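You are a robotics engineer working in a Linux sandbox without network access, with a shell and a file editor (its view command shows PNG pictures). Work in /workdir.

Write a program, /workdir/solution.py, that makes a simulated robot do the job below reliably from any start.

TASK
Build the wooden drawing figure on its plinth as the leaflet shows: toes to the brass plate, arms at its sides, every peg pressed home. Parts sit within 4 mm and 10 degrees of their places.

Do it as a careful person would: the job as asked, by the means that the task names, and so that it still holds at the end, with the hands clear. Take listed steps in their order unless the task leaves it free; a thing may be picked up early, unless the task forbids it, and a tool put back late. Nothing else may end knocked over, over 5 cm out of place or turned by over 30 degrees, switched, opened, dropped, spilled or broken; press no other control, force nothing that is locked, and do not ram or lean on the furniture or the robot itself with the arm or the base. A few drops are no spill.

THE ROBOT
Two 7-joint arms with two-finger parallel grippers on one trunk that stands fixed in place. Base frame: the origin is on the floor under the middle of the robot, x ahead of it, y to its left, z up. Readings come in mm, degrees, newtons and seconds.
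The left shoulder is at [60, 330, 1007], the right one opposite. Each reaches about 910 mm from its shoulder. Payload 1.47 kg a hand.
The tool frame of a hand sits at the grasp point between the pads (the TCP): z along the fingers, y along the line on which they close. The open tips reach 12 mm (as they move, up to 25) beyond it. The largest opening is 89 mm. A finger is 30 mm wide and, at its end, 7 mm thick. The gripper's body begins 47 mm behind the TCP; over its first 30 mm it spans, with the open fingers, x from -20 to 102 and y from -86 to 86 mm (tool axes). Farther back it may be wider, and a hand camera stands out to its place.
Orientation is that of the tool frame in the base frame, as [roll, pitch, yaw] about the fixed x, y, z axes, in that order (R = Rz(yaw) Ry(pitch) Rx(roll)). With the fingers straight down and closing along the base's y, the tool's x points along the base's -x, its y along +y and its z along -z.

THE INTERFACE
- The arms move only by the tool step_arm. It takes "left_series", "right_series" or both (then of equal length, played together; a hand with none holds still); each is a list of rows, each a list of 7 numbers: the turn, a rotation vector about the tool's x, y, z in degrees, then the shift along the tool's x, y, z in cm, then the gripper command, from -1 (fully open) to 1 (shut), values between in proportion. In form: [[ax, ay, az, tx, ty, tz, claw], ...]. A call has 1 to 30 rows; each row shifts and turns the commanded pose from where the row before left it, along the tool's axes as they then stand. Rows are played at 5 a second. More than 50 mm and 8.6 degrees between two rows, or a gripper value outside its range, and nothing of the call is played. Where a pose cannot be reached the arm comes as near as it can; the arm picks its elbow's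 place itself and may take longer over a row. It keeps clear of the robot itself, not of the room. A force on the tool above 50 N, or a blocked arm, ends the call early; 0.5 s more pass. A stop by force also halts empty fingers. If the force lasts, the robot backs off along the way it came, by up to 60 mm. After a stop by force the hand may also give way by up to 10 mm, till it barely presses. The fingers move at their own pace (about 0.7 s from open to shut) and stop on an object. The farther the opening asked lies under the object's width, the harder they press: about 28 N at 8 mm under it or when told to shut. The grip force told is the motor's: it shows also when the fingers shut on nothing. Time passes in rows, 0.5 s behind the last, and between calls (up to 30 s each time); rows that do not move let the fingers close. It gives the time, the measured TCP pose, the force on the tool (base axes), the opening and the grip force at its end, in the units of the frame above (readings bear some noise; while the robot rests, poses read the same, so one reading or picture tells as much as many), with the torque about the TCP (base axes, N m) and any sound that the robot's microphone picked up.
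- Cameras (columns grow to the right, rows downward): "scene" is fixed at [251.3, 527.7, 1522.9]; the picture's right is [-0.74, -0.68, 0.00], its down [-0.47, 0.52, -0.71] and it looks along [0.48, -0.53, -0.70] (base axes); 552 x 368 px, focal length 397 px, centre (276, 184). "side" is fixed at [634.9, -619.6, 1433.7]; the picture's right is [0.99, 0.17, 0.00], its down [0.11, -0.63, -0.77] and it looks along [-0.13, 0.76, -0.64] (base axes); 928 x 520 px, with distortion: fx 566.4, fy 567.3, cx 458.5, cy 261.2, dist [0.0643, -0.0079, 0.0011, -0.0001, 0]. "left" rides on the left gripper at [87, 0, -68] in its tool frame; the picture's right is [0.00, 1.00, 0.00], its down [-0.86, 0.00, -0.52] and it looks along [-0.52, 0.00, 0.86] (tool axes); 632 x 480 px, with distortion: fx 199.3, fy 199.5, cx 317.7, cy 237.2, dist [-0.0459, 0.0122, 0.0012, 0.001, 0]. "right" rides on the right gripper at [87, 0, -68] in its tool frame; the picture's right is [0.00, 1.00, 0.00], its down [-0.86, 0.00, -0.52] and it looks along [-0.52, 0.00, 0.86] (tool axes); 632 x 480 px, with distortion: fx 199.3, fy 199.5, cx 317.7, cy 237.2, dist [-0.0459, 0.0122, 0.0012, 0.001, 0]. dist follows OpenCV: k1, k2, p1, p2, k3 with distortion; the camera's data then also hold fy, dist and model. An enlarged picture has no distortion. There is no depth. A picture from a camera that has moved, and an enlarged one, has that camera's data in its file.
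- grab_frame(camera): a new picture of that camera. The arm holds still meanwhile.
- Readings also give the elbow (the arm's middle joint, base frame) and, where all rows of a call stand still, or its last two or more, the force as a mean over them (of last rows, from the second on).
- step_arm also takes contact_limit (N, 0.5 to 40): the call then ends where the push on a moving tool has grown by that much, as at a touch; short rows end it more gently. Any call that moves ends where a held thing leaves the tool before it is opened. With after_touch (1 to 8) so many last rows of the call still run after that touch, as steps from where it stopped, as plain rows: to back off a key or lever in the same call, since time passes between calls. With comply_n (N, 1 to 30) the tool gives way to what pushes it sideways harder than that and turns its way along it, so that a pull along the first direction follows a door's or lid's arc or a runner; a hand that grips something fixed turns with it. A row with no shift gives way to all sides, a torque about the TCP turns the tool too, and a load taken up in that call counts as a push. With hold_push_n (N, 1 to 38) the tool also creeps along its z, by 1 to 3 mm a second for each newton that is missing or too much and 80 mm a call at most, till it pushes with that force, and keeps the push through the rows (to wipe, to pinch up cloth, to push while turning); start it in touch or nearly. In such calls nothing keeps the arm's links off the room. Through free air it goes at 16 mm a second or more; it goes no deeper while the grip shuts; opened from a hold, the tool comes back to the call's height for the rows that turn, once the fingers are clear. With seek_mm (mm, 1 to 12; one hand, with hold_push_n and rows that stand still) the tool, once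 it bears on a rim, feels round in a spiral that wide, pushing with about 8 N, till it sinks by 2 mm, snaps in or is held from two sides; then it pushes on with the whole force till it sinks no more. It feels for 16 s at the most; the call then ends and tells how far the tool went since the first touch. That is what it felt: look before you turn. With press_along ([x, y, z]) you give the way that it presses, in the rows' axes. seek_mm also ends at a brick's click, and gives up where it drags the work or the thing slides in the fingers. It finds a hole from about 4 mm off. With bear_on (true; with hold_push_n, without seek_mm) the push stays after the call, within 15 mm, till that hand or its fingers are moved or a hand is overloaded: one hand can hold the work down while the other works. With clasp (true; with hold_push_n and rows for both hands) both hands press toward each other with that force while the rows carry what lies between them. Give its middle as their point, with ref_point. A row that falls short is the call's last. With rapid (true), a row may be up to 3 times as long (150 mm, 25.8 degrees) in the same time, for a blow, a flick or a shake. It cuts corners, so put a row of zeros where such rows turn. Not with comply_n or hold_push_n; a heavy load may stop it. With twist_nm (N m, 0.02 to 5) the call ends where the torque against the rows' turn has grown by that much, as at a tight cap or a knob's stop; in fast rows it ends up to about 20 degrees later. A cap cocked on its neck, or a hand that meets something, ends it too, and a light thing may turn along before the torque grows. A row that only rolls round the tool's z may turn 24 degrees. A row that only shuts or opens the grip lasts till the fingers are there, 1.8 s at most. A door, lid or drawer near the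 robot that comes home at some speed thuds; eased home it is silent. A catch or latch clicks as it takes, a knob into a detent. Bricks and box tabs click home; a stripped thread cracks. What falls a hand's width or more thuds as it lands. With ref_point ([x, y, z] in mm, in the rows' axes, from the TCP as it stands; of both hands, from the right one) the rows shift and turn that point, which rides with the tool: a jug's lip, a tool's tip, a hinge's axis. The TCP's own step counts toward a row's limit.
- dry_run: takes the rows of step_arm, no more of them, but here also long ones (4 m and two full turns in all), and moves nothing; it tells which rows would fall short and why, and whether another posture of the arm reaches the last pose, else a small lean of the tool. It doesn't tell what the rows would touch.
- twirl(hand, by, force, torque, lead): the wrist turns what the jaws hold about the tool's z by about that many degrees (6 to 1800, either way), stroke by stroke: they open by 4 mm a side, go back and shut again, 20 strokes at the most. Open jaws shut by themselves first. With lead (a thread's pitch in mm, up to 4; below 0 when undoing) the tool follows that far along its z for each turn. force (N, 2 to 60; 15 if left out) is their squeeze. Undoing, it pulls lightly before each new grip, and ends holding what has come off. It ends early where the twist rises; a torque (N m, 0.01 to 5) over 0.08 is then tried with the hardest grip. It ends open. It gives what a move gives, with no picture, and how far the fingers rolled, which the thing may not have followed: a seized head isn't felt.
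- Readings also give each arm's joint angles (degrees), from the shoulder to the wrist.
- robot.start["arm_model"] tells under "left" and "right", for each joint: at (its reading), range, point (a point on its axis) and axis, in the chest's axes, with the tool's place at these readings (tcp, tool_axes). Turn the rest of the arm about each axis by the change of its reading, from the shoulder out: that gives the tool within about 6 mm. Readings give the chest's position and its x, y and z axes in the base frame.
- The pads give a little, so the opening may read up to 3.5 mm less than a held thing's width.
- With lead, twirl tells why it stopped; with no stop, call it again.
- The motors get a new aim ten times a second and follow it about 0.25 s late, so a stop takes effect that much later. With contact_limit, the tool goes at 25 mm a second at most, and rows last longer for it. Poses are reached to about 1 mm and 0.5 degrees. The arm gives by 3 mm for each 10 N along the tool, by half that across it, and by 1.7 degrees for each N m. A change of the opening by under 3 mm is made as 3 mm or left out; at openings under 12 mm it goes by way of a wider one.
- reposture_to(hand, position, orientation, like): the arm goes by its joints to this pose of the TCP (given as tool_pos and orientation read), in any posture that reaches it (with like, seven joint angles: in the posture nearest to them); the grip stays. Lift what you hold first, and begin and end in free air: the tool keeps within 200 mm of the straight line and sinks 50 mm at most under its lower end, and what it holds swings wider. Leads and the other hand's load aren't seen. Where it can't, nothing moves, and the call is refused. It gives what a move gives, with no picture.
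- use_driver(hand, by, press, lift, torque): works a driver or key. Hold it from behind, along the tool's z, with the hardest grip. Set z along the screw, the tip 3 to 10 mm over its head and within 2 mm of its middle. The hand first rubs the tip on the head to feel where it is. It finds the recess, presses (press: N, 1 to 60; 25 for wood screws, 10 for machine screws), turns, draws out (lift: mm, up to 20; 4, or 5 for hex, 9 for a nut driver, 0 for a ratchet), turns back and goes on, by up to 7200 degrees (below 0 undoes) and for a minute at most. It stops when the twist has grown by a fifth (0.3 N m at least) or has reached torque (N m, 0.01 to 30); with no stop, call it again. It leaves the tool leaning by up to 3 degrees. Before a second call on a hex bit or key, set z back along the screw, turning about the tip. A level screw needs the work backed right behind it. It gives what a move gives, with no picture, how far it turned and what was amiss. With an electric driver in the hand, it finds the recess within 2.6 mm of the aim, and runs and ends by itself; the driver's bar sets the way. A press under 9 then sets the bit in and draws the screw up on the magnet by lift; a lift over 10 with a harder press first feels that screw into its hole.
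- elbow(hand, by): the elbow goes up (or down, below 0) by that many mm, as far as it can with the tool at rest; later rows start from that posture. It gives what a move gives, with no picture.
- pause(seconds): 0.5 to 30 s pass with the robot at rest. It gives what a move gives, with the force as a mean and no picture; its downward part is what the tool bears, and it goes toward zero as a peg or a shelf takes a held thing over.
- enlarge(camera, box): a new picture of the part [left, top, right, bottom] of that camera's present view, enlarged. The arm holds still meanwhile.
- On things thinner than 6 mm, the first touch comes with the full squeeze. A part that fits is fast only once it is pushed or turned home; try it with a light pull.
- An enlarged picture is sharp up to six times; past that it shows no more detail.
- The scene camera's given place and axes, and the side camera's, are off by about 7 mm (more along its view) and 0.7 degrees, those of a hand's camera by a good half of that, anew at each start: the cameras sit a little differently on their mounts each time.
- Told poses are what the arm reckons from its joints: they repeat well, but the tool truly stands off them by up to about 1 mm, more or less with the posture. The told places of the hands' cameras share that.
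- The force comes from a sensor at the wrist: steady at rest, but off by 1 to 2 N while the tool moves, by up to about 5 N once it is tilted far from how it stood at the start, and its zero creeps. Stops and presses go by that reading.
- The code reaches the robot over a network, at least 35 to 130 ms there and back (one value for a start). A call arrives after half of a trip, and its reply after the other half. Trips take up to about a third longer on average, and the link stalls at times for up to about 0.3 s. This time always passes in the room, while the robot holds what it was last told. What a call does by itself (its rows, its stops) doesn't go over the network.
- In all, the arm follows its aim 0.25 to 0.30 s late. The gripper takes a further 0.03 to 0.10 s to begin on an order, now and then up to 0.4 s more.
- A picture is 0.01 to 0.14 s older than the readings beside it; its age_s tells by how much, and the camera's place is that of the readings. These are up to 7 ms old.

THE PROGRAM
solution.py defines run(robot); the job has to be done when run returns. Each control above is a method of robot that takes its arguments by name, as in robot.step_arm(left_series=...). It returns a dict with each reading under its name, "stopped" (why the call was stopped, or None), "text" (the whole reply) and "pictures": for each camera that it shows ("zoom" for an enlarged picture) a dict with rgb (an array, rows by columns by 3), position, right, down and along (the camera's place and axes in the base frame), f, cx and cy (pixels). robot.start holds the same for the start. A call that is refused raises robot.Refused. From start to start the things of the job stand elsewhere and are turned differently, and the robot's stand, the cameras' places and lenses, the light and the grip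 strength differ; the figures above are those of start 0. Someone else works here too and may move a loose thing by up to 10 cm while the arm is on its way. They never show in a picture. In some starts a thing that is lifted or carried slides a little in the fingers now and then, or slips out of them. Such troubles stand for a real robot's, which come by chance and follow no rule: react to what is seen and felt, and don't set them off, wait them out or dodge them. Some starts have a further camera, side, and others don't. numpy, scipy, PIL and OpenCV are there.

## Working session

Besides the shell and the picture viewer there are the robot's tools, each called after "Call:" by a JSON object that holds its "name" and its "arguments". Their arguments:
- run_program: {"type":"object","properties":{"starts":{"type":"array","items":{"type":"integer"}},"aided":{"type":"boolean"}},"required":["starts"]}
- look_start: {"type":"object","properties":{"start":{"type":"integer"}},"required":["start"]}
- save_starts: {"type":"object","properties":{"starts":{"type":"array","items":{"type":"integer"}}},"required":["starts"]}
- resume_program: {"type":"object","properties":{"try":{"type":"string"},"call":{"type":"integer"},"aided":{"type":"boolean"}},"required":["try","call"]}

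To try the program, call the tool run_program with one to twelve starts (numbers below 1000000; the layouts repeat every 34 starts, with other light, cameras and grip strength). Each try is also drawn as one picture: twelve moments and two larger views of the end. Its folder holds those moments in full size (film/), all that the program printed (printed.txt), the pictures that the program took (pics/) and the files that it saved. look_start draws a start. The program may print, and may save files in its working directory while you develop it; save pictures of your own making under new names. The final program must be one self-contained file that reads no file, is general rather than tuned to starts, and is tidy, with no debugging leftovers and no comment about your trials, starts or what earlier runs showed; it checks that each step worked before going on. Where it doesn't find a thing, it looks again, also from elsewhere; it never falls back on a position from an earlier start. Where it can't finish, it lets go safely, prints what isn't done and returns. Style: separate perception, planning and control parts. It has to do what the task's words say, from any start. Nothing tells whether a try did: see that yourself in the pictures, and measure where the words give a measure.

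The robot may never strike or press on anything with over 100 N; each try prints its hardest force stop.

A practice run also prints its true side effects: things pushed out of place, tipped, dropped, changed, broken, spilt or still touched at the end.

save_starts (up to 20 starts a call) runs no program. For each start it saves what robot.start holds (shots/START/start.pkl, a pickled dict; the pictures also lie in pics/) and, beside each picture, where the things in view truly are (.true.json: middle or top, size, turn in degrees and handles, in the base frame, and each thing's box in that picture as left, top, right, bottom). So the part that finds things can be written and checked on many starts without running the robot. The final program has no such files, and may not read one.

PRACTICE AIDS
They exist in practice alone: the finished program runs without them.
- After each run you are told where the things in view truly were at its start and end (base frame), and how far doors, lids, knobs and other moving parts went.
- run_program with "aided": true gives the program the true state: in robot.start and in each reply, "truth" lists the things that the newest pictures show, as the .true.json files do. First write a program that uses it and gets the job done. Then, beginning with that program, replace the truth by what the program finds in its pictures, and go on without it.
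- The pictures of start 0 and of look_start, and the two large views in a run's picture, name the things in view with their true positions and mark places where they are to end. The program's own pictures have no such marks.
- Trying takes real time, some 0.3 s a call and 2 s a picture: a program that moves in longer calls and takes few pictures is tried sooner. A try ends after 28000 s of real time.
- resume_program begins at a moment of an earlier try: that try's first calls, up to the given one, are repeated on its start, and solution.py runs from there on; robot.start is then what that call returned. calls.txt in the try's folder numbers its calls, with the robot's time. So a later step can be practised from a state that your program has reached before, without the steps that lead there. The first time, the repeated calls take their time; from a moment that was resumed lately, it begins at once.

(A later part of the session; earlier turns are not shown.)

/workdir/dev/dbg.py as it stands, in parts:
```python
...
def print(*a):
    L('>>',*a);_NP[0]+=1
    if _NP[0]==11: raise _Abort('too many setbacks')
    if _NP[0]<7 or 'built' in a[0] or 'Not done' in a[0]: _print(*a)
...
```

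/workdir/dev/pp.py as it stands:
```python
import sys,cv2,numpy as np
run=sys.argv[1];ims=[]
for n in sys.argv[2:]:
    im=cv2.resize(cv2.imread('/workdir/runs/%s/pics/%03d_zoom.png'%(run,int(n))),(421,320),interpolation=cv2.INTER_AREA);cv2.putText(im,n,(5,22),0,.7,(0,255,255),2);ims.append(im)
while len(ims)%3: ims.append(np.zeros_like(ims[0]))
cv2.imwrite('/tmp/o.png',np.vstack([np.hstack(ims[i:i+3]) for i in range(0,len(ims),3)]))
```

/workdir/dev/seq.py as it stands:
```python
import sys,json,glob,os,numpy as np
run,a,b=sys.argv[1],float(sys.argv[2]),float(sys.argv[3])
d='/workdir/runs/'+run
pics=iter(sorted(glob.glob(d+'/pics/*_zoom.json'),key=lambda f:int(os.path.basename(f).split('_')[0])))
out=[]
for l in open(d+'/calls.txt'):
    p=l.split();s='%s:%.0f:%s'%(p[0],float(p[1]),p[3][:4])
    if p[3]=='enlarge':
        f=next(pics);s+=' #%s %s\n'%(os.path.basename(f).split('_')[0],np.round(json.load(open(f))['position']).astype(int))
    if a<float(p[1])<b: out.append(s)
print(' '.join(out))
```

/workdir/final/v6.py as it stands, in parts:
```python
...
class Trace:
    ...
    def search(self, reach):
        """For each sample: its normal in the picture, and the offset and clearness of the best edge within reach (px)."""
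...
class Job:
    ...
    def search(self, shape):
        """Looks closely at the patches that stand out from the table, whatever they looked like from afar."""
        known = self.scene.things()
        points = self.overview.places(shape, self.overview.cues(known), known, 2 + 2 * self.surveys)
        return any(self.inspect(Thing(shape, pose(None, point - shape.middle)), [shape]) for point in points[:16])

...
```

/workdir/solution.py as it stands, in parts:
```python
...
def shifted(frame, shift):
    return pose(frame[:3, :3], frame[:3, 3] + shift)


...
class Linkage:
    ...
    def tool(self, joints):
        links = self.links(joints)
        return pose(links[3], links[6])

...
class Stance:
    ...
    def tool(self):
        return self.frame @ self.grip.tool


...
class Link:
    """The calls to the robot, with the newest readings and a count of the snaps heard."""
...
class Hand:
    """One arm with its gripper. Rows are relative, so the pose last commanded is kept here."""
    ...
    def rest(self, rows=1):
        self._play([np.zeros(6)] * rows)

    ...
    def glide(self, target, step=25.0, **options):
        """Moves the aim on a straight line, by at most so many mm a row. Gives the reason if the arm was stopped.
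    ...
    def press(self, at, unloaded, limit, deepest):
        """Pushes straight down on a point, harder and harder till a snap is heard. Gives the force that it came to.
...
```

View /workdir/runs/063_start4020/film.png

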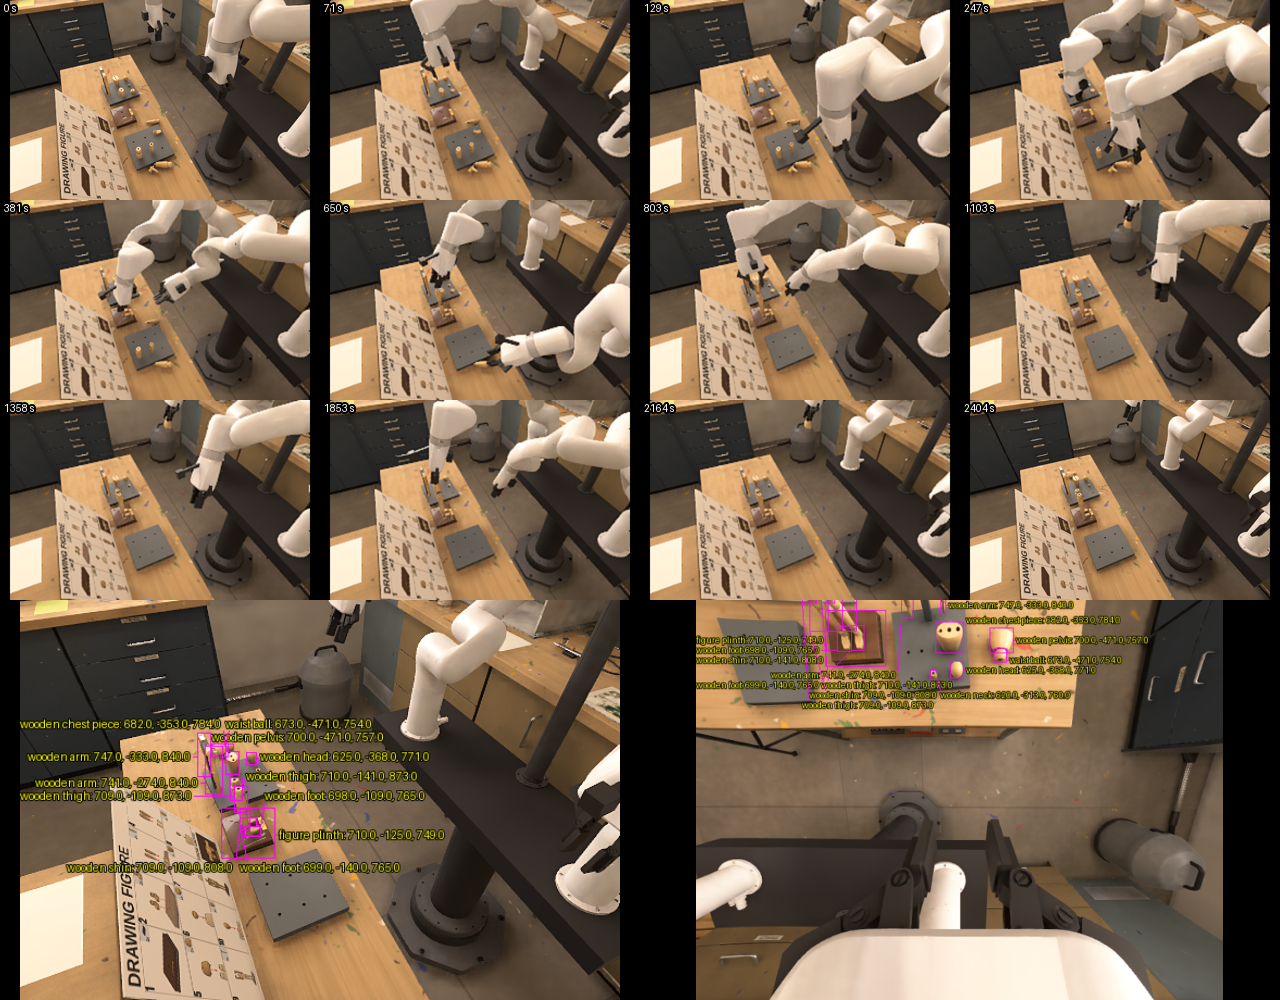

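```bash
cd /workdir; python3 dev/pp.py 063_start4020 625 634 647 661 662 665 666 671 687 688 718 728 738 749 750 760 842 861
```

```text
(no output)
```

View /tmp/o.png

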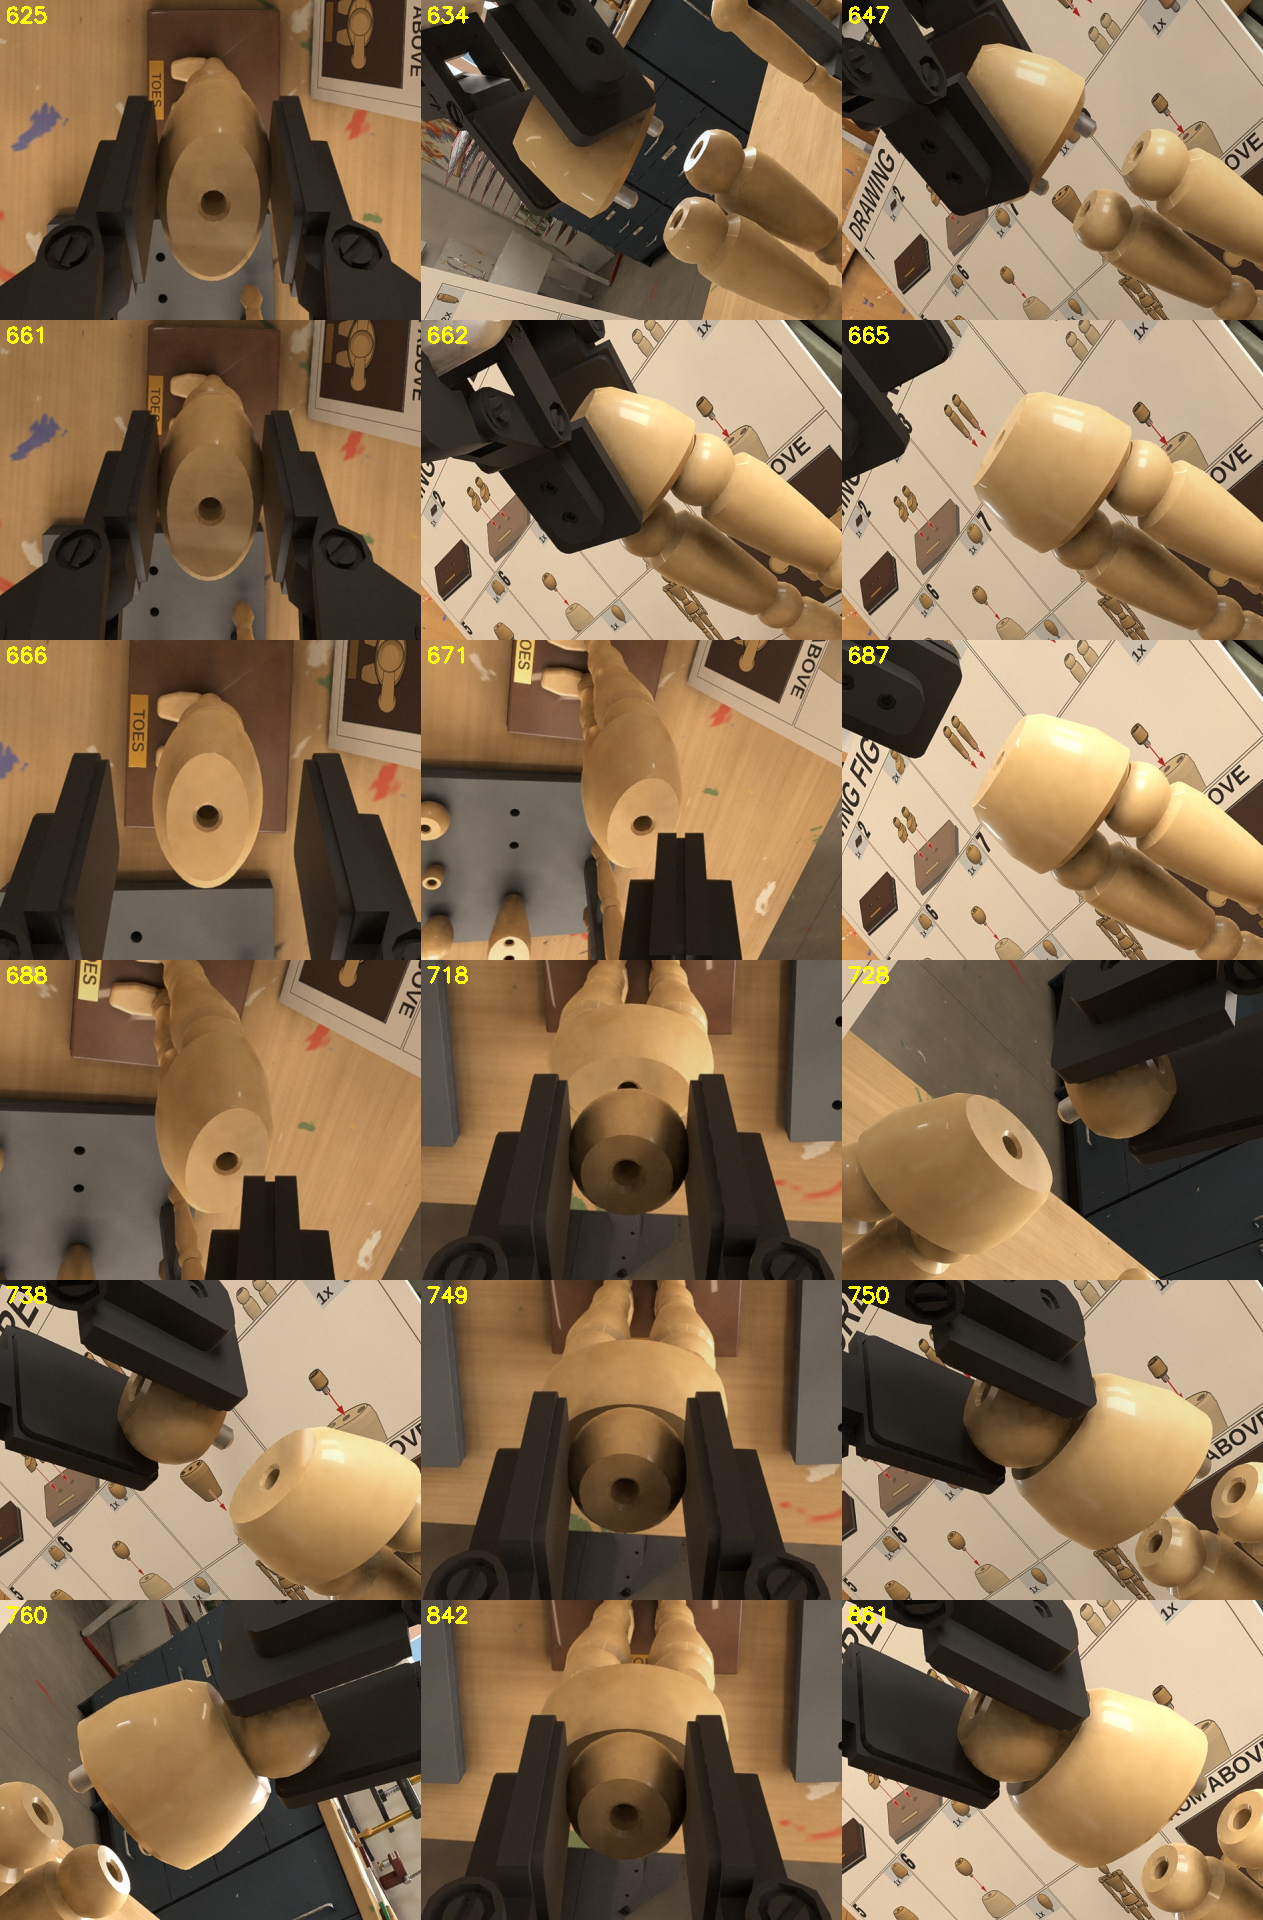

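```bash
cd /workdir; grep -n "^PEG" src/*.py; python3 - <<'E'
import glob,re,collections
F=collections.defaultdict(list);nos=[]
for f in sorted(glob.glob('/workdir/runs/*/log.txt')):
    if int(f.split('/')[-2][:3])<30: continue
    cur=[];
    for l in open(f):
        if ' press ' in l: cur.append(l.strip())
        m=re.search(r'DONE (.*)',l)
        if m:
            name=m.group(1).split()[-1];sn=[c for c in cur if '*' in c]
            if sn:
                t=sn[-1].split()[3:];i=[k for k,x in enumerate(t) if '*' in x][0]
                try: F[name].append(max(float(re.sub(r'\(.*|\*','',x.split(':')[1])) for x in t[:i+1]))
                except Exception: pass
            else: nos.append((f.split('/')[-2],name,cur[-2:]))
            cur=[]
import numpy as np
for k,v in F.items(): print(k,len(v),np.percentile(v,[0,5,50,95,100]))
print(len(nos))
for n in nos[-25:]: print(n[0],n[1],*[c[:150] for c in n[2]],sep='\n     ')
E
```

```text
src/10_shapes.py:7:PEG = 8.0  # the length of the pegs
foot 130 [13.   14.   16.   18.55 21.  ]
shin 116 [13. 14. 16. 18. 20.]
thigh 114 [14. 15. 17. 19. 20.]
ball 56 [15. 15. 17. 19. 21.]
chest 54 [17. 18. 20. 21. 22.]
neck 54 [13. 14. 15. 17. 18.]
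arm 107 [14. 17. 19. 22. 26.]
head 53 [ 8.   9.  10.  12.4 13. ]
58
041_start101
     pelvis
     808 press 22 3.0:0 2.2:1 2.2:3 2.1:7 2.1:11 2.0:16 2.0:20 -0.5:22 -0.4:1 lat 0.8 off [-0.1  0.7]
     832 press 33 4.3:2 4.3:7 4.2:11 4.2:15 4.2:20 4.2:24 4.1:29 4.1:33 4.3:1 lat 0.8 off [-0.2  0. ]
041_start121
     pelvis
     929 press 23 2.1:1 2.0:3 2.0:7 2.0:11 1.9:15 1.9:19 1.9:23 2.0:3 lat 0.6 off [0.  0.1]
     964 press 33 3.9:-0 3.6:2 3.5:6 3.5:10 3.4:14 3.4:18 3.4:21 3.4:25 3.4:29 3.4:33 3.6:2 lat 0.3 off [-0.3  0.2]
041_start134
     pelvis
     812 press 23 2.5:-0 2.3:2 2.3:5 2.3:9 2.3:13 2.2:16 2.2:19 1.6:22 -0.2:23 -0.2:1 lat 1.1 off [-0.3  0.4]
     850 press 33 4.7:2 4.5:6 4.5:10 4.4:15 4.4:19 4.3:24 4.3:28 4.3:33 4.5:2 lat 1.0 off [-0.4  0.6]
041_start135
     pelvis
     814 press 23 3.0:0 1.9:0 1.8:2 1.8:7 1.8:11 1.8:15 1.7:20 1.0:23 1.0:1 lat 0.4 off [-0.4 -0.1]
     838 press 32 4.6:0 4.2:2 4.2:7 4.1:12 4.0:16 4.0:21 4.0:27 3.9:32 4.1:1 lat 0.7 off [0.  0.1]
041_start144
     pelvis
     839 press 23 3.4:0 2.2:0 2.2:2 2.1:7 2.1:12 2.0:16 2.0:20 1.1:23 1.2:1 lat 0.7 off [-0.3  0.1]
     868 press 32 3.8:0 3.8:1 3.7:4 3.7:7 3.7:11 3.6:15 3.6:18 3.5:22 3.5:26 3.5:28 3.5:32 3.7:0 lat 1.0 off [0.4 0.2]
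041_start146
     pelvis
     720 press 23 2.6:1 2.6:2 2.6:6 2.5:10 2.5:15 2.5:19 2.4:23 2.5:1 lat 0.4 off [-0.2 -0.5]
     747 press 32 5.0:2 4.9:7 4.9:11 4.9:16 4.9:20 4.8:24 4.8:29 4.8:32 5.0:1 lat 0.9 off [0.4 0.1]
041_start147
     pelvis
     1000 press 24 3.6:-0 2.5:-0 2.1:1 2.0:5 2.0:9 2.0:13 1.9:16 1.9:18 1.9:21 1.8:24 2.0:1 lat 0.7 off [0.6 0. ]
     1036 press 33 3.9:2 3.9:6 3.8:9 3.8:13 3.7:17 3.7:20 3.7:24 3.6:27 3.7:29 3.6:33 3.9:1 lat 1.0 off [-0.5  0.1]
041_start148
     pelvis
     1125 press 19 3.4:0 2.3:0 2.3:2 2.3:7 2.2:11 2.2:15 2.1:18 1.8:21 -4.6:19 -4.4:2 lat 1.1 off [0.5 0.1]
     1156 press 32 4.0:3 3.9:8 3.9:12 3.8:15 3.9:20 3.8:23 3.8:27 4.0:32 4.1:3 lat 1.3 off [0.1 0.3]
041_start68
     pelvis
     834 press 24 2.3:1 2.2:3 2.2:7 2.2:11 2.2:15 2.2:19 2.1:24 2.2:3 lat 0.8 off [ 0.6 -0.5]
     879 press 30 3.6:1 3.5:3 3.5:6 3.5:10 3.4:14 3.4:18 3.3:22 3.3:26 3.3:30 3.5:2 lat 1.0 off [ 0.5 -0.1]
041_start69
     pelvis
     734 press 22 3.9:-0 2.5:-0 2.2:2 2.1:7 2.1:10 2.1:14 2.1:19 2.0:22 2.0:1 lat 0.8 off [-0.4  0.3]
     761 press 32 4.3:2 4.2:6 4.3:10 4.2:13 4.2:16 4.2:20 4.2:23 4.1:28 4.1:32 4.3:0 lat 1.7 off [-0.2 -0.3]
041_start98
     pelvis
     878 press 23 2.4:0 2.0:3 2.0:7 2.0:11 1.9:14 1.9:18 1.9:22 0.3:23 0.3:1 lat 0.5 off [ 0.1 -0.2]
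     909 press 32 5.1:2 5.1:6 5.1:9 5.1:12 5.1:16 5.0:20 5.1:24 5.0:27 5.0:32 5.2:1 lat 1.2 off [-0.8  0. ]
047_start1013
     pelvis
     724 press 22 2.1:0 2.0:2 1.9:6 1.9:11 1.9:15 1.8:18 1.6:22 1.8:1 lat 0.7 off [ 0.3 -0.1]
     762 press 32 3.6:2 3.5:5 3.5:9 3.5:13 3.5:16 3.4:19 3.4:22 3.3:26 3.1:29 3.1:32 3.2:2 lat 1.0 off [0.3 0.1]
047_start1014
     pelvis
     908 press 19 2.2:1 2.2:3 2.2:7 2.1:12 2.0:17 2.0:21 -3.6:19 -3.5:1 lat 2.3 off [-0.3  0.8]
     934 press 30 4.7:3 4.6:7 4.6:11 4.6:15 4.7:19 4.6:23 4.6:27 4.6:30 4.7:1 lat 1.0 off [-0.1  0. ]
047_start1015
     pelvis
     800 press 23 2.7:1 2.6:2 2.5:6 2.5:10 2.5:15 2.5:19 1.6:23 1.5:1 lat 1.6 off [-0.4 -0.3]
     835 press 33 3.5:2 3.5:5 3.5:9 3.4:12 3.4:16 3.4:20 3.3:23 3.3:28 3.3:33 3.5:1 lat 1.0 off [0.  0.3]
047_start1016
     pelvis
     888 press 22 2.9:0 2.1:1 2.0:3 2.0:8 2.0:13 1.9:17 1.9:22 2.0:1 lat 0.6 off [0.3 0.3]
     918 press 31 4.7:0 4.7:2 4.7:6 4.6:9 4.6:13 4.5:16 4.5:20 4.5:23 4.4:27 4.5:31 4.7:1 lat 0.9 off [0.1 0.2]
047_start1017
     pelvis
     1030 press 23 3.0:-0 2.3:0 2.2:2 2.2:6 2.2:9 2.2:13 2.1:16 2.0:20 1.4:23 1.5:1 lat 0.6 off [-0.7 -0.8]
     1056 press 32 4.0:-0 3.8:2 3.7:6 3.7:10 3.6:13 3.6:17 3.6:21 3.6:25 3.5:29 3.5:32 4.0:1 lat 0.7 off [0.  0.2]
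047_start1018
     pelvis
     699 press 22 2.8:0 2.2:1 2.1:2 2.1:7 2.1:11 2.0:14 2.0:19 1.5:22 1.4:1 lat 0.7 off [-0.6 -0.5]
     734 press 33 5.2:6 5.1:10 5.1:15 5.1:19 5.1:24 5.1:28 5.0:33 5.2:3 lat 0.5 off [0.1 0.6]
047_start1019
     pelvis
     820 press 23 3.0:-0 2.2:1 2.1:2 2.1:7 2.1:11 2.0:15 2.0:20 0.8:23 1.0:1 lat 0.7 off [-0.   0.4]
     845 press 33 5.2:2 5.2:5 5.1:9 5.1:12 5.1:16 5.1:19 5.0:24 5.1:28 4.9:33 5.2:0 lat 0.6 off [-0.1 -0.1]
047_start1020
     pelvis
     904 press 24 3.5:0 2.3:0 2.3:2 2.2:5 2.2:10 2.2:14 2.0:18 1.8:22 -0.2:24 -0.2:1 lat 0.6 off [ 0.1 -0.3]
     947 press 34 3.5:2 3.5:6 3.4:10 3.4:14 3.3:18 3.3:22 3.2:25 3.3:30 3.3:34 3.5:1 lat 1.2 off [ 0.1 -0.1]
047_start1021
     pelvis
     685 press 22 3.3:0 2.3:0 2.2:2 2.2:6 2.2:10 2.1:14 2.1:18 2.0:22 2.1:1 lat 0.7 off [-0.6  0.2]
     712 press 33 4.7:2 4.7:6 4.6:10 4.6:13 4.5:17 4.5:22 4.5:26 4.5:29 4.5:33 4.7:1 lat 0.9 off [-0.4 -0.3]
047_start1022
     pelvis
     881 press 23 2.8:-0 1.9:2 1.9:6 1.8:10 1.8:14 1.8:18 1.8:23 1.9:1 lat 0.6 off [ 0.3 -0.2]
     910 press 34 4.5:0 4.3:2 4.2:6 4.2:9 4.2:13 4.1:16 4.1:20 4.1:23 4.1:27 4.1:30 4.0:34 4.3:1 lat 0.6 off [-0.3  0.3]
047_start1023
     pelvis
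     961 press 23 2.5:0 2.0:3 1.8:7 1.8:11 1.8:15 1.8:18 1.8:21 0.3:23 0.4:1 lat 0.8 off [-0.1 -0.5]
     986 press 33 4.9:2 4.9:6 4.9:11 4.9:15 4.8:18 4.8:22 4.7:25 4.7:29 4.8:33 4.9:1 lat 0.7 off [0.2 0.4]
047_start1024
     pelvis
     865 press 24 2.4:-0 2.3:2 2.3:5 2.3:9 2.3:13 2.2:17 2.2:20 2.1:24 2.3:1 lat 0.7 off [ 0.1 -0.3]
     890 press 34 3.7:1 3.7:5 3.6:9 3.6:12 3.6:16 3.6:20 3.5:23 3.5:26 3.5:30 3.5:34 3.7:2 lat 0.7 off [-0.1  0.2]
058_start3020
     pelvis
     886 press 22 2.0:1 1.9:3 1.8:8 1.8:13 1.7:18 1.9:22 2.0:1 lat 0.9 off [-0.7  0.6]
     914 press 31 4.5:0 4.4:2 4.3:6 4.3:10 4.3:14 4.3:17 4.2:21 4.2:25 4.1:28 4.2:31 4.4:1 lat 0.9 off [0.5 0. ]
058_start3054
     pelvis
     908 press 22 4.0:-0 2.6:-0 2.1:2 2.0:6 2.0:10 2.0:14 1.9:18 2.0:22 2.0:1 lat 1.1 off [0.2 0.2]
     936 press 33 4.2:2 4.0:6 4.0:10 4.0:14 4.0:17 4.0:21 4.1:25 4.1:29 4.1:33 4.3:1 lat 2.0 off [-0.3 -0.1]
```

```bash
cd /workdir; python3 dev/seq.py 058_start3020 860 920 | sed -E 's/[0-9]+:[0-9]+:repo //g'; awk '$1>=860 && $1<=925' runs/058_start3020/log.txt | cut -c1-170; grep -rn -i "pelvis" dev/*.py | grep -i -E "snap|pull|hard" | head; for d in runs/0[0-3]*; do grep -l -i -E "pull" $d/solution.py 2>/dev/null; done | head -20
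```

```text
663:862:step 664:862:enla #716 [417 154 958]
 672:874:step 673:874:enla #725 [416 -58 957]
 674:876:step 675:877:step 676:878:step 677:880:step 678:880:step 679:882:step 680:882:step 681:884:step 682:884:step 683:886:step 684:886:enla #736 [ 581   34 1043]
 685:886:enla #737 [416 -59 957]
 686:888:step 687:889:step 688:890:enla #740 [ 580   34 1098]
 689:890:enla #741 [416 -59 957]
 690:893:step 694:897:step 695:897:enla #748 [ 537  -38 1059]
 696:899:step 697:900:step 698:901:step 699:902:step 700:903:step 701:904:step 702:905:step 703:906:step 704:907:step 705:908:step 706:909:step 707:910:step 708:911:step 709:914:step 710:914:step 711:915:enla #764 [ 536  -38 1060]
 712:915:enla #765 [416 -59 957]

 874 held pelvis 0.87 [-0.6 -0.1  1.2] [ 0.1  0.2 -0.3] v [80, 81, 82] cpu 0
 874 figure [0.3 0.2 0.7] 0.73 0.75 0.87 dev [-0.4  0.3  0.6] v [80, 81, 82] eyes [(-19, 70), (138, 17), (-136, 16)]
 876 creep left [ 0.3 -0.1  0.4] F [-0.3  0.   0.4] 
 878 creep left [-0.6  0.6 -0.8] F [ 0.4 -0.7 -0.1] 
 886 press 22 2.0:1 1.9:3 1.8:8 1.8:13 1.7:18 1.9:22 2.0:1 lat 0.9 off [-0.7  0.6]
 886 held pelvis 0.86 [ 0.9  0.  -0.1] [ 0.2  1.2 -0.1] v [83, 84] cpu 0
 886 figure [ 0.1  0.1 -0.1] 0.66 0.69 0.83 dev [-0.3  0.3  0.3] v [83, 84] eyes [(-19, 68), (-135, 16)]
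 889 seated pelvis 0.83 [-0.8 -0.4  0.4] [-0.  -0.2  0.1] v [85, 86]
 889 check pelvis dz 0.4 yaw 0.0 v 86 0.80 cam [0.6 0.4 0. ]
 893 shut left 0.00
 897 figure [-0.9 -0.7 -0.6] 0.59 0.81 dev [-0.1  0.3  0.4] v [87] eyes [(-93, 54)]
 901 creep left [-0.5  0.3  0.6] F [ 0.5  0.1 -0.1] 
 914 press 31 4.5:0 4.4:2 4.3:6 4.3:10 4.3:14 4.3:17 4.2:21 4.2:25 4.1:28 4.2:31 4.4:1 lat 0.9 off [0.5 0. ]
 914 seated pelvis 0.83 [ 0.1  0.  -0. ] [ 0.2 -0.   0.2] v [88, 89]
 914 check pelvis dz 0.3 yaw 0.0 v 89 0.79 cam [ 1.3  1.3 -0.7]
 914 DONE pelvis
 914 STATE state_0914.pkl 914.5 waist ball
 914 PLAN waist ball lean 111 [482. -94. 755.] right MOVE cost 0.87 w 27.97 open 43.97 tilt 0 cpu 5
dev/e9.py:72:        do('right','pelvis',184,-15,[0,0,4],55,[0,0,152],None,10,True,fmax=18,pull=True)
runs/015_start116/solution.py
runs/015_start82/solution.py
runs/016_start116/solution.py
runs/016_start82/solution.py
runs/017_start150/solution.py
runs/023_start14/solution.py
runs/024_start14/solution.py
runs/025_start14/solution.py
runs/026_start14/solution.py
runs/027_start14/solution.py
runs/028_start14/solution.py
runs/029_start14/solution.py
runs/030_start14/solution.py
runs/031_start15/solution.py
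runs/031_start21/solution.py
runs/031_start26/solution.py
runs/031_start3/solution.py
runs/032_start14/solution.py
runs/033_start14/solution.py
runs/034_start14/solution.py
```

```bash
cd /workdir; sed -n 1,90p dev/e9.py | cut -c1-220; for d in runs/0[01]*; do if grep -q -i "pull=True" $d/solution.py 2>/dev/null; then echo == $d; cut -c1-260 $d/printed.txt | head -40; fi; done
```

```text
def run(robot):
    b=Ctl(robot)
    home=lambda h:go(b,h,pose(toolR(180),[380,400 if h=='left' else -400,1100]),False)
    def find(nm,cams=('scene','side')):
        out={}
        for c in cams:
            for t in robot.grab_frame(camera=c)['truth']:
                if nm in t['name']: out[tuple(t['centre'])]=t
        if not out and len(cams)<4: return find(nm,('scene','side','left','right'))
        return list(out.values())
    def plinth():
        t=find('plinth')[0]
        return np.array(t['centre'])+[0,0,9],rot('z',t['yaw']),t['yaw']
    def say(nm,X):
        L=find(nm);t=min(L,key=lambda t:np.linalg.norm(np.array(t['centre'])-X));return t['centre'],t['yaw'],t['tilt']
    def toppress(h,X,gy,tilt,fmax,verbose,nm,want=1):
        b.grip(h,0);R=toolR(gy,tilt)
        c=np.array([0,0,tipz(0)]) if tilt==0 else np.array([-15,0,10])
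        D=pose(R,X-R@c);U=D.copy();U[2,3]+=30
        if tilt: go(b,h,U,False)
        else: b.cmd(h,U)
        s=b.press(h,D,4,fmax,X,verbose,want)
        b.cmd(h,U);print('   top ->',s,say(nm,X))
    def do(h,nm,gy,tilt,up,wd,dest,dyaw,opn=14,verbose=False,base=757,off=(0,0,0),fmax=18,top=None,want=1,pull=False):
      for attempt in range(3):
        P0,Rp,pyaw=plinth()
        t=max(find(nm),key=lambda t:np.linalg.norm(np.array(t['centre'])[:2]-P0[:2])); c=np.array(t['centre']); yaw=t['yaw']
        if t['tilt']>8: raise StopIteration
        c=c+rot('z',yaw)@off
        part=pose(rot('z',yaw),[c[0],c[1],base])
        R=toolR(gy,tilt)
        G=pose(R,part[:3,3]+rot('z',yaw)@up-R[:,2]*tipz(wd))
        A=G.copy();A[2,3]=1000
        dy=pyaw if dyaw is None else yaw+dyaw
        go(b,h,A,False);b.grip(h,wd+opn);b.cmd(h,G,mm=20);b.grip(h,0)
        G=b.T(h);hold=np.linalg.inv(part)@G
        U=G.copy();U[2,3]+=12;b.cmd(h,U,mm=4)
        for i in range(3):
            U[2,3]+=15;b.cmd(h,U,mm=15,still=0)
            if b.last[h+'_opening']<5: break
        if b.last[h+'_opening']>5: A[2,3]=max(1000,G[2,3]+100);b.cmd(h,A,mm=25)
        if b.last[h+'_opening']<5: print('slip',i,b.T(h)[2,3]-G[2,3],b.last['time'],say(nm,c));b.cmd(h,A);continue
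        X=P0+Rp@dest
        D=pose(rot('z',dy),X)@hold
        A2=D.copy();A2[2,3]=max(1000,D[2,3]+30)
        if A2[2,3]>1000:
            B=pose(A2[:3,:3],[A2[0,3]-130,A2[1,3]-100,A2[2,3]]);go(b,h,B,False)
        go(b,h,A2,False)
        print(nm,'open',b.last[h+'_opening'],say(nm,A2[:3,3]),'plinth',P0,pyaw)
        if b.last[h+'_opening']<5: raise StopIteration
        s=b.press(h,D,10,fmax,X,verbose,want)
        if pull:
            f0=np.array(F(b,h));C=b.C[h].copy()
            for i in range(3):
                U=b.C[h].copy();U[2,3]+=1.5;r=b.cmd(h,U);print('     pull',*b.err(h,D),np.round(F(b,h)-f0,1),extra(r))
            b.cmd(h,C)
        b.grip(h,wd+8);A2[2,3]+=15;b.cmd(h,A2,mm=20)
        print('   ->',s,say(nm,X+[0,0,15]),np.round(X,1),'call',b.last['time'])
        if top and s<want: toppress(h,X+[0,0,top],gy+dy-yaw,0,30,True,nm,want-s)
        if A2[2,3]>1020: go(b,h,B,False)
        return
    home('left');home('right')
    tb=dict(centre=[628.,-212,821],yaw=-86);Rb=rot('z',tb['yaw']);c=np.array(tb['centre'])+Rb@[0,66,0];c[2]=890
    for i,(yaw,tilt,d) in enumerate(((0,59,150),(60,59,150),(0,15,140),(-20,35,150))):
        if go(b,'right',b.view(c,yaw,tilt,d),False): b.zoom('right',f'rack{i}',3.5)
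    home('right')
    try:
        for k,sd in enumerate((1,-1)): do('left','foot',176,0,[0,7,3],17,[16*sd,0,0],None,off=(0,11,0))
        for k,sd in enumerate((1,-1)): do('left','shin',176,0,[0,0,31],19,[16*sd,0,22],19,top=64)
        for k,sd in enumerate((1,-1)): do('left','thigh',176,0,[0,0,33],25,[16*sd,0,86],19,top=66,pull=k==1)
        home('left')
        do('right','pelvis',184,-15,[0,0,4],55,[0,0,152],None,10,True,fmax=18,pull=True)
        do('right','waist ball',184,-15,[0,0,4],28,[0,0,186],0,top=20)
        do('right','chest piece',184,-15,[0,0,35],55,[0,0,206],None,10,True,fmax=19,pull=True)
    except StopIteration: print('LOST')
    home('right')
    P0=plinth()[0]
    go(b,'left',b.view(P0+[0,0,150],130,-59,260),False)
    d=b.zoom('left','fig',1.7)
== runs/015_start116
Traceback (most recent call last):
  File "solution.py", line 264, in run
    tb=find('trunk board')[0];Rb=rot('z',tb['yaw']);c=np.array(tb['centre'])+Rb@[0,66,0];c[2]=890
       ~~~~~~~~~~~~~~~~~~~^^^
IndexError: list index out of range
== runs/015_start82
Traceback (most recent call last):
  File "solution.py", line 264, in run
    tb=find('trunk board')[0];Rb=rot('z',tb['yaw']);c=np.array(tb['centre'])+Rb@[0,66,0];c[2]=890
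       ~~~~~~~~~~~~~~~~~~~^^^
IndexError: list index out of range
== runs/016_start116
foot open 16.7 ([590.0, -32.0, 979.0], -165.0, 0) plinth [609. -38. 758.] -165.0
     14 [ 0.16  0.34 -2.5 ] 0.14 [ 0.5 -1.  16. ] ['heard: snap']
   -> 1 ([591.0, -32.0, 765.0], -165.0, 0) [593.5 -42.1 758. ] call 70.8
foot open 16.7 ([621.0, -23.0, 979.0], -164.0, 0) plinth [609. -38. 758.] -165.0
     6 [-0.7   0.45 -1.  ] 0.5 [ 2.9 -2.4  4.2] ['heard: snap']
   -> 1 ([621.0, -23.0, 765.0], -165.0, 0) [624.5 -33.9 758. ] call 106.7
shin open 18.7 ([593.0, -42.0, 972.0], -74.0, 1) plinth [608. -38. 758.] -165.0
     12 [0.38 0.2  0.2 ] 0.42 [-0.1  0.2 14.8] ['heard: snap']
   -> 1 ([592.0, -42.0, 808.0], -74.0, 0) [592.5 -42.1 780. ] call 153.3
shin open 19.1 ([623.0, -33.0, 972.0], -75.0, 1) plinth [608. -38. 758.] -165.0
     8 [-0.11  1.1   0.3 ] 0.22 [ 0.5  0.3 16. ] ['heard: snap']
   -> 1 ([623.0, -34.0, 808.0], -75.0, 0) [623.5 -33.9 780. ] call 190.2
thigh open 25.3 ([593.0, -42.0, 971.0], -75.0, 0) plinth [608. -38. 758.] -165.0
     10 [-0.45  0.66 -1.  ] 0.14 [ 0.6  0.9 17.1] ['heard: snap']
   -> 1 ([592.0, -42.0, 873.0], -75.0, 0) [592.5 -42.1 844. ] call 226.4
thigh open 25.3 ([623.0, -35.0, 971.0], -75.0, 2) plinth [608. -38. 758.] -165.0
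     6 [-0.39  1.24 -0.8 ] 0.49 [-0.5  0.6 14.9] ['heard: snap']
     pull [-0.39  1.04 -0.7 ] 0.42 [ 0.8  0.  -4.1] []
     pull [-0.69  0.74 -0.2 ] 0.5 [-0.5 -0.4 -6.4] []
     pull [-0.49  0.64  1.8 ] 0.36 [-0.4 -0.8 -7.2] []
   -> 1 ([627.0, -33.0, 873.0], -74.0, 0) [623.5 -33.9 844. ] call 262.3
refused it found no way there; nothing moved
pelvis open 54.3 ([624.0, -172.0, 987.0], -86.0, 0) plinth [611. -37. 758.] -165.0
     0 [   7.66 -105.4    76.7 ] 59.45 [ 0.1  0.1 -0.1] ['right hand out of reach, approached as far as the arm can: row 2 (row 2: joint 7 at its end (1 is at the shoulder); short by 15.0 mm and 0.0 degrees)']
     1 [   6.86 -106.1    87.5 ] 59.43 [ 0.  -0.1  0.2] ['right hand out of reach, approached as far as the arm can: row 1 (row 1: joint 7 at its end (1 is at the shoulder); short by 14.0 mm and 0.0 degrees)']
     2 [   7.06 -106.8    98.7 ] 59.95 [0. 0. 0.] []
     3 [   6.86 -106.7   102.  ] 59.95 [0.  0.  0.3] ['right hand out of reach, approached as far as the arm can: row 1 (row 1: joint 7 at its end (1 is at the shoulder); short by 7.0 mm and 0.0 degrees)']
     4 [   6.86 -106.4   105.2 ] 59.95 [-0.1 -0.1  0.2] []
     5 [   6.36 -106.4   108.9 ] 59.95 [-0.2  0.   0.1] []
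     6 [   7.26 -106.6   113.6 ] 59.95 [-0.2 -0.1  0. ] []
     7 [   5.86 -105.2   112.3 ] 59.95 [ 0.1 -0.1  0.2] ['right hand out of reach, approached as far as the arm can: row 1 (row 1: joint 7 at its end (1 is at the shoulder); short by 5.0 mm and 0.0 degrees)']
     8 [   5.76 -105.1   111.1 ] 59.95 [-0.2 -0.2  0.1] []
     9 [   5.96 -105.2   108.8 ] 59.95 [ 0.   0.1 -0.1] []
     10 [   5.86 -105.2   106.8 ] 59.95 [-0.1 -0.1  0.1] []
     11 [   6.16 -105.6   104.6 ] 59.95 [-0.3  0.  -0.1] []
     12 [   6.16 -105.4   103.3 ] 59.95 [-0.1 -0.1  0.1] []
     13 [   5.96 -105.4   102.  ] 59.95 [0.  0.  0.1] []
     14 [   5.96 -105.5   100.7 ] 59.95 [-0.1 -0.2  0.1] []
     15 [   6.16 -105.5    99.4 ] 59.95 [-0.2  0.   0.1] []
     16 [   6.16 -105.6    97.4 ] 59.95 [-0.1 -0.1  0.3] []
== runs/016_start82
foot open 17.0 ([592.0, -30.0, 979.0], -166.0, 3) plinth [609. -38. 758.] -165.0
     5 [-1.33 -0.86 -1.5 ] 0.45 [ 3.1 -3.5  5. ] ['heard: snap']
   -> 1 ([590.0, -31.0, 765.0], -165.0, 0) [593.5 -42.1 758. ] call 57.7
foot open 17.0 ([621.0, -21.0, 980.0], -167.0, 3) plinth [608. -37. 758.] -166.0
     8 [-0.59  1.25 -2.9 ] 0.24 [-1.9  1.6 22. ] []
   -> 0 ([619.0, -18.0, 770.0], -166.0, 16) [623.5 -33.1 758. ] call 97.0
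shin open 19.2 ([592.0, -41.0, 972.0], -75.0, 1) plinth [607. -38. 758.] -166.0
     10 [-1.12 -0.34 -0.2 ] 0.33 [ 0.3 -0.4 16.5] ['heard: snap']
   -> 1 ([592.0, -42.0, 808.0], -75.0, 0) [591.5 -41.9 780. ] call 139.6
shin open 19.2 ([623.0, -34.0, 972.0], -75.0, 1) plinth [607. -38. 758.] -166.0
   -> 0 ([592.0, -42.0, 808.0], -75.0, 0) [622.5 -34.1 780. ] call 173.9
     0 [0.48 0.53 2.36] 0.32 [-0.3 -0.2 -0.5] []
     1 [0.18 0.33 0.96] 0.32 [ 0.   0.1 -0.3] []
     2 [ 0.48  0.33 -1.44] 0.32 [-0.1  0.2 -0.1] []
     3 [ 0.48  0.53 -3.34] 0.32 [0.  0.2 0.1] []
     4 [-0.12  0.73 -5.14] 0.32 [ 0.1  0.1 -0.1] []
     unloaded [-0.12  0.63 -5.14] 0.32 [-0.1  0.1  0. ]
   top -> 0 ([592.0, -42.0, 808.0], -75.0, 0)
thigh open 25.2 ([592.0, -40.0, 971.0], -75.0, 1) plinth [607. -38. 758.] -166.0
     11 [-1.03 -0.12 -0.3 ] 0.36 [ 0.3 -0.7 15.6] ['heard: snap']
   -> 1 ([592.0, -42.0, 873.0], -75.0, 0) [591.5 -41.9 844. ] call 226.4
thigh open 25.2 ([624.0, -34.0, 971.0], -75.0, 1) plinth [607. -38. 758.] -166.0
     pull [-0.26 -0.28 -1.5 ] 0.3 [ 0.  -0.3 -0.1] []
     pull [-0.26 -0.18 -0.5 ] 0.37 [-0.1 -0.2  0. ] []
     pull [-0.46 -0.28  1.3 ] 0.37 [-0.1 -0.4 -0.2] []
   -> 0 ([592.0, -42.0, 873.0], -75.0, 0) [622.5 -34.1 844. ] call 268.7
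     0 [-0.22 -0.27  2.96] 0.22 [0.1 0.  0.2] []
     1 [-0.42 -0.37  1.96] 0.22 [-0.1  0.   0.2] []
     2 [-0.12 -0.47  1.06] 0.22 [-0.2  0.1  0.1] []
     3 [-0.02 -0.27 -0.04] 0.22 [-0.1 -0.1  0. ] []
     4 [-0.22 -0.37 -1.14] 0.22 [ 0.1 -0.2  0.2] []
     5 [-0.12 -0.27 -2.24] 0.22 [-0.1  0.1  0.2] []
     6 [-0.22 -0.27 -3.24] 0.22 [-0.2  0.   0.3] []
     7 [-0.52 -0.17 -4.34] 0.22 [ 0.  -0.1  0.2] []
     unloaded [-0.42 -0.17 -4.24] 0.28 [ 0.  -0.1  0.3]
   top -> 0 ([592.0, -42.0, 873.0], -75.0, 0)
refused it found no way there; nothing moved
pelvis open 54.8 ([623.0, -171.0, 988.0], -86.0, 1) plinth [607. -38. 758.] -166.0
     0 [   9.08 -103.99   71.1 ] 60.28 [-0.6 -0.1 -0.4] ['right hand out of reach, approached as far as the arm can: row 2 (row 2: joint 7 at its end (1 is at the shoulder); short by 22.0 mm and 0.0 degrees)']
     1 [   9.68 -105.39   90.5 ] 60.75 [-0.1  0.2 -0.4] []
```

```bash
cd /workdir; for d in runs/01[7-9]* runs/02[0-2]*; do grep -q -i "pelvis" $d/printed.txt && { echo == $d; grep -i -A22 "^pelvis" $d/printed.txt | cut -c1-150 | head -45; }; done | head -120
cat > /tmp/tw.py <<'E'
np.set_printoptions(precision=1,suppress=True)
def run(robot):
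    link=Link(robot);h=Hand(link,'left');h.claw=1.0
    def heard(): return [l for l in link.readings['text'].splitlines() if l.startswith('heard')]
    def tr(): return [(t['centre'],t['tilt']) for t in link.readings.get('truth',[]) if 'pelvis' in t['name']]
    h.rest(2);f0=h.force;T=h.tool;print('start',T[:3,3],h.opening,f0,tr())
    for k in range(3):
        h.glide(shifted(h.aim,1.2*Z));print('pull',h.tool[:3,3]-T[:3,3],h.force-f0,heard(),tr())
    h.glide(T,2)
    top=[t['centre'] for t in link.readings['truth'] if 'pelvis' in t['name']][0]
    g=h.glide
    def gl(*a,**k):
        r=g(*a,**k);print('  ',h.tool[:3,3]-T[:3,3],h.force-f0,heard(),tr());return r
    h.glide=gl
    h.press(np.array(top,float),f0,40,T[2,3]-8)
    del h.glide
    h.rest(2);f0=h.force;T=h.tool
    for k in range(3):
        h.glide(shifted(h.aim,1.2*Z));print('pull',h.tool[:3,3]-T[:3,3],h.force-f0,heard(),tr())
    h.glide(T,2)
E
cat src/*.py /tmp/tw.py > solution.py
```

```text
== runs/018_start150
```

Call:
{"name": "resume_program", "arguments": {"try": "058_start3020", "call": 683, "aided": true}}

```text
start 3020: the program ran to its end; ended at 911 s after 24 calls; force stops 0; side effects: fig hips is still touched; picture: runs/064_start3020/film.png
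truly, at the start (base frame, mm): figure plinth middle [543.0, 47.0, 749.0], turned 161.0 degrees; wooden pelvis middle [578.0, -106.0, 770.0], turned -91.0 degrees; wooden arm middle [644.0, -118.0, 840.0], turned 89.0 degrees; wooden arm middle [642.0, -177.0, 840.0], turned -91.0 degrees; wooden foot middle [597.0, 330.0, 749.0], turned -146.0 degrees; wooden shin middle [565.0, 270.0, 785.0], turned -90.0 degrees; wooden thigh middle [677.0, 281.0, 767.0], turned 78.0 degrees; wooden foot middle [463.0, 171.0, 749.0], turned 152.0 degrees; wooden shin middle [620.0, 190.0, 785.0], turned -90.0 degrees; wooden thigh middle [565.0, 190.0, 786.0], turned -90.0 degrees; waist ball middle [481.0, -95.0, 755.0], turned 164.0 degrees; wooden chest piece middle [621.0, -251.0, 763.0], turned -162.0 degrees; wooden neck middle [519.0, -145.0, 760.0], turned -91.0 degrees; wooden head middle [518.0, -200.0, 771.0], turned -91.0 degrees; leg board middle [565.0, 230.0, 748.0], turned -90.0 degrees; figure leaflet middle [782.0, 230.0, 873.0], turned -90.0 degrees
truly, at the end (base frame, mm): figure plinth middle [543.0, 48.0, 749.0], turned 161.0 degrees; wooden pelvis middle [543.0, 48.0, 923.0], turned -19.0 degrees; wooden arm middle [644.0, -118.0, 840.0], turned 89.0 degrees; wooden arm middle [642.0, -177.0, 840.0], turned -91.0 degrees; wooden foot middle [531.0, 63.0, 765.0], turned 161.0 degrees; wooden shin middle [558.0, 42.0, 808.0], turned -109.0 degrees; wooden thigh middle [528.0, 53.0, 873.0], turned 87.0 degrees; wooden foot middle [562.0, 52.0, 765.0], turned 159.0 degrees; wooden shin middle [528.0, 53.0, 808.0], turned -49.0 degrees; wooden thigh middle [558.0, 43.0, 873.0], turned -124.0 degrees; waist ball middle [481.0, -95.0, 755.0], turned 164.0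 degrees; wooden chest piece middle [621.0, -251.0, 763.0], turned -162.0 degrees; wooden neck middle [519.0, -145.0, 760.0], turned -91.0 degrees; wooden head middle [518.0, -200.0, 771.0], turned -91.0 degrees; leg board middle [565.0, 230.0, 748.0], turned -90.0 degrees; trunk board middle [577.0, -146.0, 821.0], turned -91.0 degrees
start [542.   47.8 941.6] 34.7 [-0.3 -1.1  0.8] [([542.0, 48.0, 923.0], 0)]
pull [0.  0.1 0.9] [ 0.1  0.  -1.1] [] [([542.0, 48.0, 924.0], 0)]
pull [ 0.3 -0.1  2.6] [-0.1  0.4 -1.4] [] [([542.0, 48.0, 926.0], 0)]
pull [0.3 0.1 3.5] [-0.2  0.1 -1.3] [] [([542.0, 48.0, 927.0], 0)]
   [ 0.6 -0.4 -0.2] [0.1 0.3 1.8] [] [([543.0, 48.0, 923.0], 0)]
   [ 0.7 -0.2 -0.1] [-0.5 -0.1  4.8] [] [([543.0, 48.0, 923.0], 0)]
   [ 0.5  0.  -0.1] [-0.2 -0.1  7. ] [] [([543.0, 48.0, 923.0], 0)]
   [ 0.3 -0.1 -0.1] [-0.1  0.2  9.4] [] [([543.0, 48.0, 923.0], 0)]
   [ 0.4 -0.2 -0.2] [-0.4  0.  12. ] [] [([543.0, 48.0, 923.0], 0)]
   [ 0.2 -0.4 -0.2] [ 0.1  0.2 14.6] [] [([543.0, 48.0, 923.0], 0)]
   [ 0.4 -0.9 -0.1] [ 0.   0.2 16.9] [] [([543.0, 47.0, 923.0], 0)]
   [ 0.4 -0.8 -0.2] [-0.1  0.3 19.4] [] [([543.0, 47.0, 923.0], 0)]
   [ 0.4 -0.5 -0.2] [ 0.1  0.  22. ] [] [([543.0, 48.0, 923.0], 0)]
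   [ 0.3 -0.7 -0.6] [-0.3  0.  23.7] [] [([543.0, 48.0, 923.0], 0)]
   [-0.3  0.1 -5.9] [ 1.5 -0.6 19.8] [] [([542.0, 48.0, 923.0], 0)]
   [ 0.6 -0.6 -7.8] [-0.2 -0.1 20. ] [] [([543.0, 48.0, 923.0], 0)]
   [ 0.4  0.1 -9.9] [ 0.4 -0.7 20. ] [] [([543.0, 48.0, 923.0], 0)]
   [ 0.3  0.3 -9.9] [-0.3 -0.5  0.3] [] [([543.0, 48.0, 923.0], 0)]
pull [0.1 0.  0.9] [-0.1  0.2 -0.2] [] [([543.0, 48.0, 924.0], 0)]
pull [0.1 0.  2. ] [ 0.3  0.3 -0.2] [] [([543.0, 48.0, 925.0], 0)]
pull [ 0.3 -0.1  2.8] [ 0.5  0.3 -0.9] [] [([543.0, 48.0, 926.0], 0)]
```

```bash
cd /workdir; grep -h "heard" runs/0[3-5]*/log.txt | sed -E 's/^ *[0-9]+ +! //' | cut -c1-80 | sort | uniq -c | sort -rn | head; for f in runs/047_*/log.txt; do grep -c "heard: snap" $f; done | tr '\n' ' '; ls pics dev/*.png 2>/dev/null | head -30; ls runs/018_start150; cut -c1-200 runs/018_start150/printed.txt | grep -n -i -B1 -A14 "pelvis" | head -60
cat > /tmp/tw.py <<'E'
np.set_printoptions(precision=1,suppress=True)
def run(robot):
    link=Link(robot);h=Hand(link,'left');h.claw=1.0
    def heard(): return [l for l in link.readings['text'].splitlines() if l.startswith('heard')]
    def tr(): return [(t['centre'],t['tilt']) for t in link.readings.get('truth',[]) if 'pelvis' in t['name']]
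    h.rest(2);f0=h.force;T=h.tool;print('start',T[:3,3],h.opening,f0,tr())
    top=[t['centre'] for t in link.readings['truth'] if 'pelvis' in t['name']][0]
    g=h.glide
    def gl(*a,**k):
        r=g(*a,**k);print('  ',h.tool[:3,3]-T[:3,3],h.force-f0,heard(),tr(),r);return r
    h.glide=gl
    h.press(np.array(top,float)+21*Z,f0,44,T[2,3]-12)
E
cat src/*.py /tmp/tw.py > solution.py
```

```text
    698 step_arm heard: snap 
      5 reposture_to heard: thud stopped (right hand): the held thing left the tool; the
      1 step_arm heard: thud, thud, thud 
      1 step_arm heard: snap, snap 
      1 reposture_to heard: thud, thud, thud, thud 
      1 reposture_to heard: thud stopped (left hand): the held thing left the tool; the 
12 12 12 12 12 12 12 12 12 12 12 12 pics:
a.png
b.png
m0.png
m1.png
t.png
calls.txt
film
film.png
pics
printed.txt
solution.py
2-     unloaded [-0.1  -0.1  -4.21] 0.17 [ 0.   0.3 -0.1]
3:    {(' thigh', 609.0, 53.0, 752.0, 76.0, 85), (' thigh', 569.0, 88.0, 752.0, -92.0, 85), ('pelvis', 609.0, -38.0, 833.0, -165.0, 0)}
4:    {('pelvis', 609.0, -38.0, 969.0, -165.0, 0), ('pelvis', 609.0, -38.0, 968.0, -165.0, 0), (' thigh', 569.0, 88.0, 752.0, -92.0, 85), (' thigh', 609.0, 53.0, 752.0, 76.0, 85)}
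5-     unloaded [0.   0.1  7.19] 0.25 [0.1 0.3 0.1]
6:    {(' thigh', 569.0, 88.0, 752.0, -92.0, 85), ('pelvis', 609.0, -38.0, 844.0, 16.0, 0), (' thigh', 609.0, 53.0, 752.0, 76.0, 85)}
7:    {(' thigh', 569.0, 88.0, 752.0, -92.0, 85), ('pelvis', 609.0, -38.0, 969.0, 16.0, 0), (' thigh', 609.0, 53.0, 752.0, 76.0, 85)}
```

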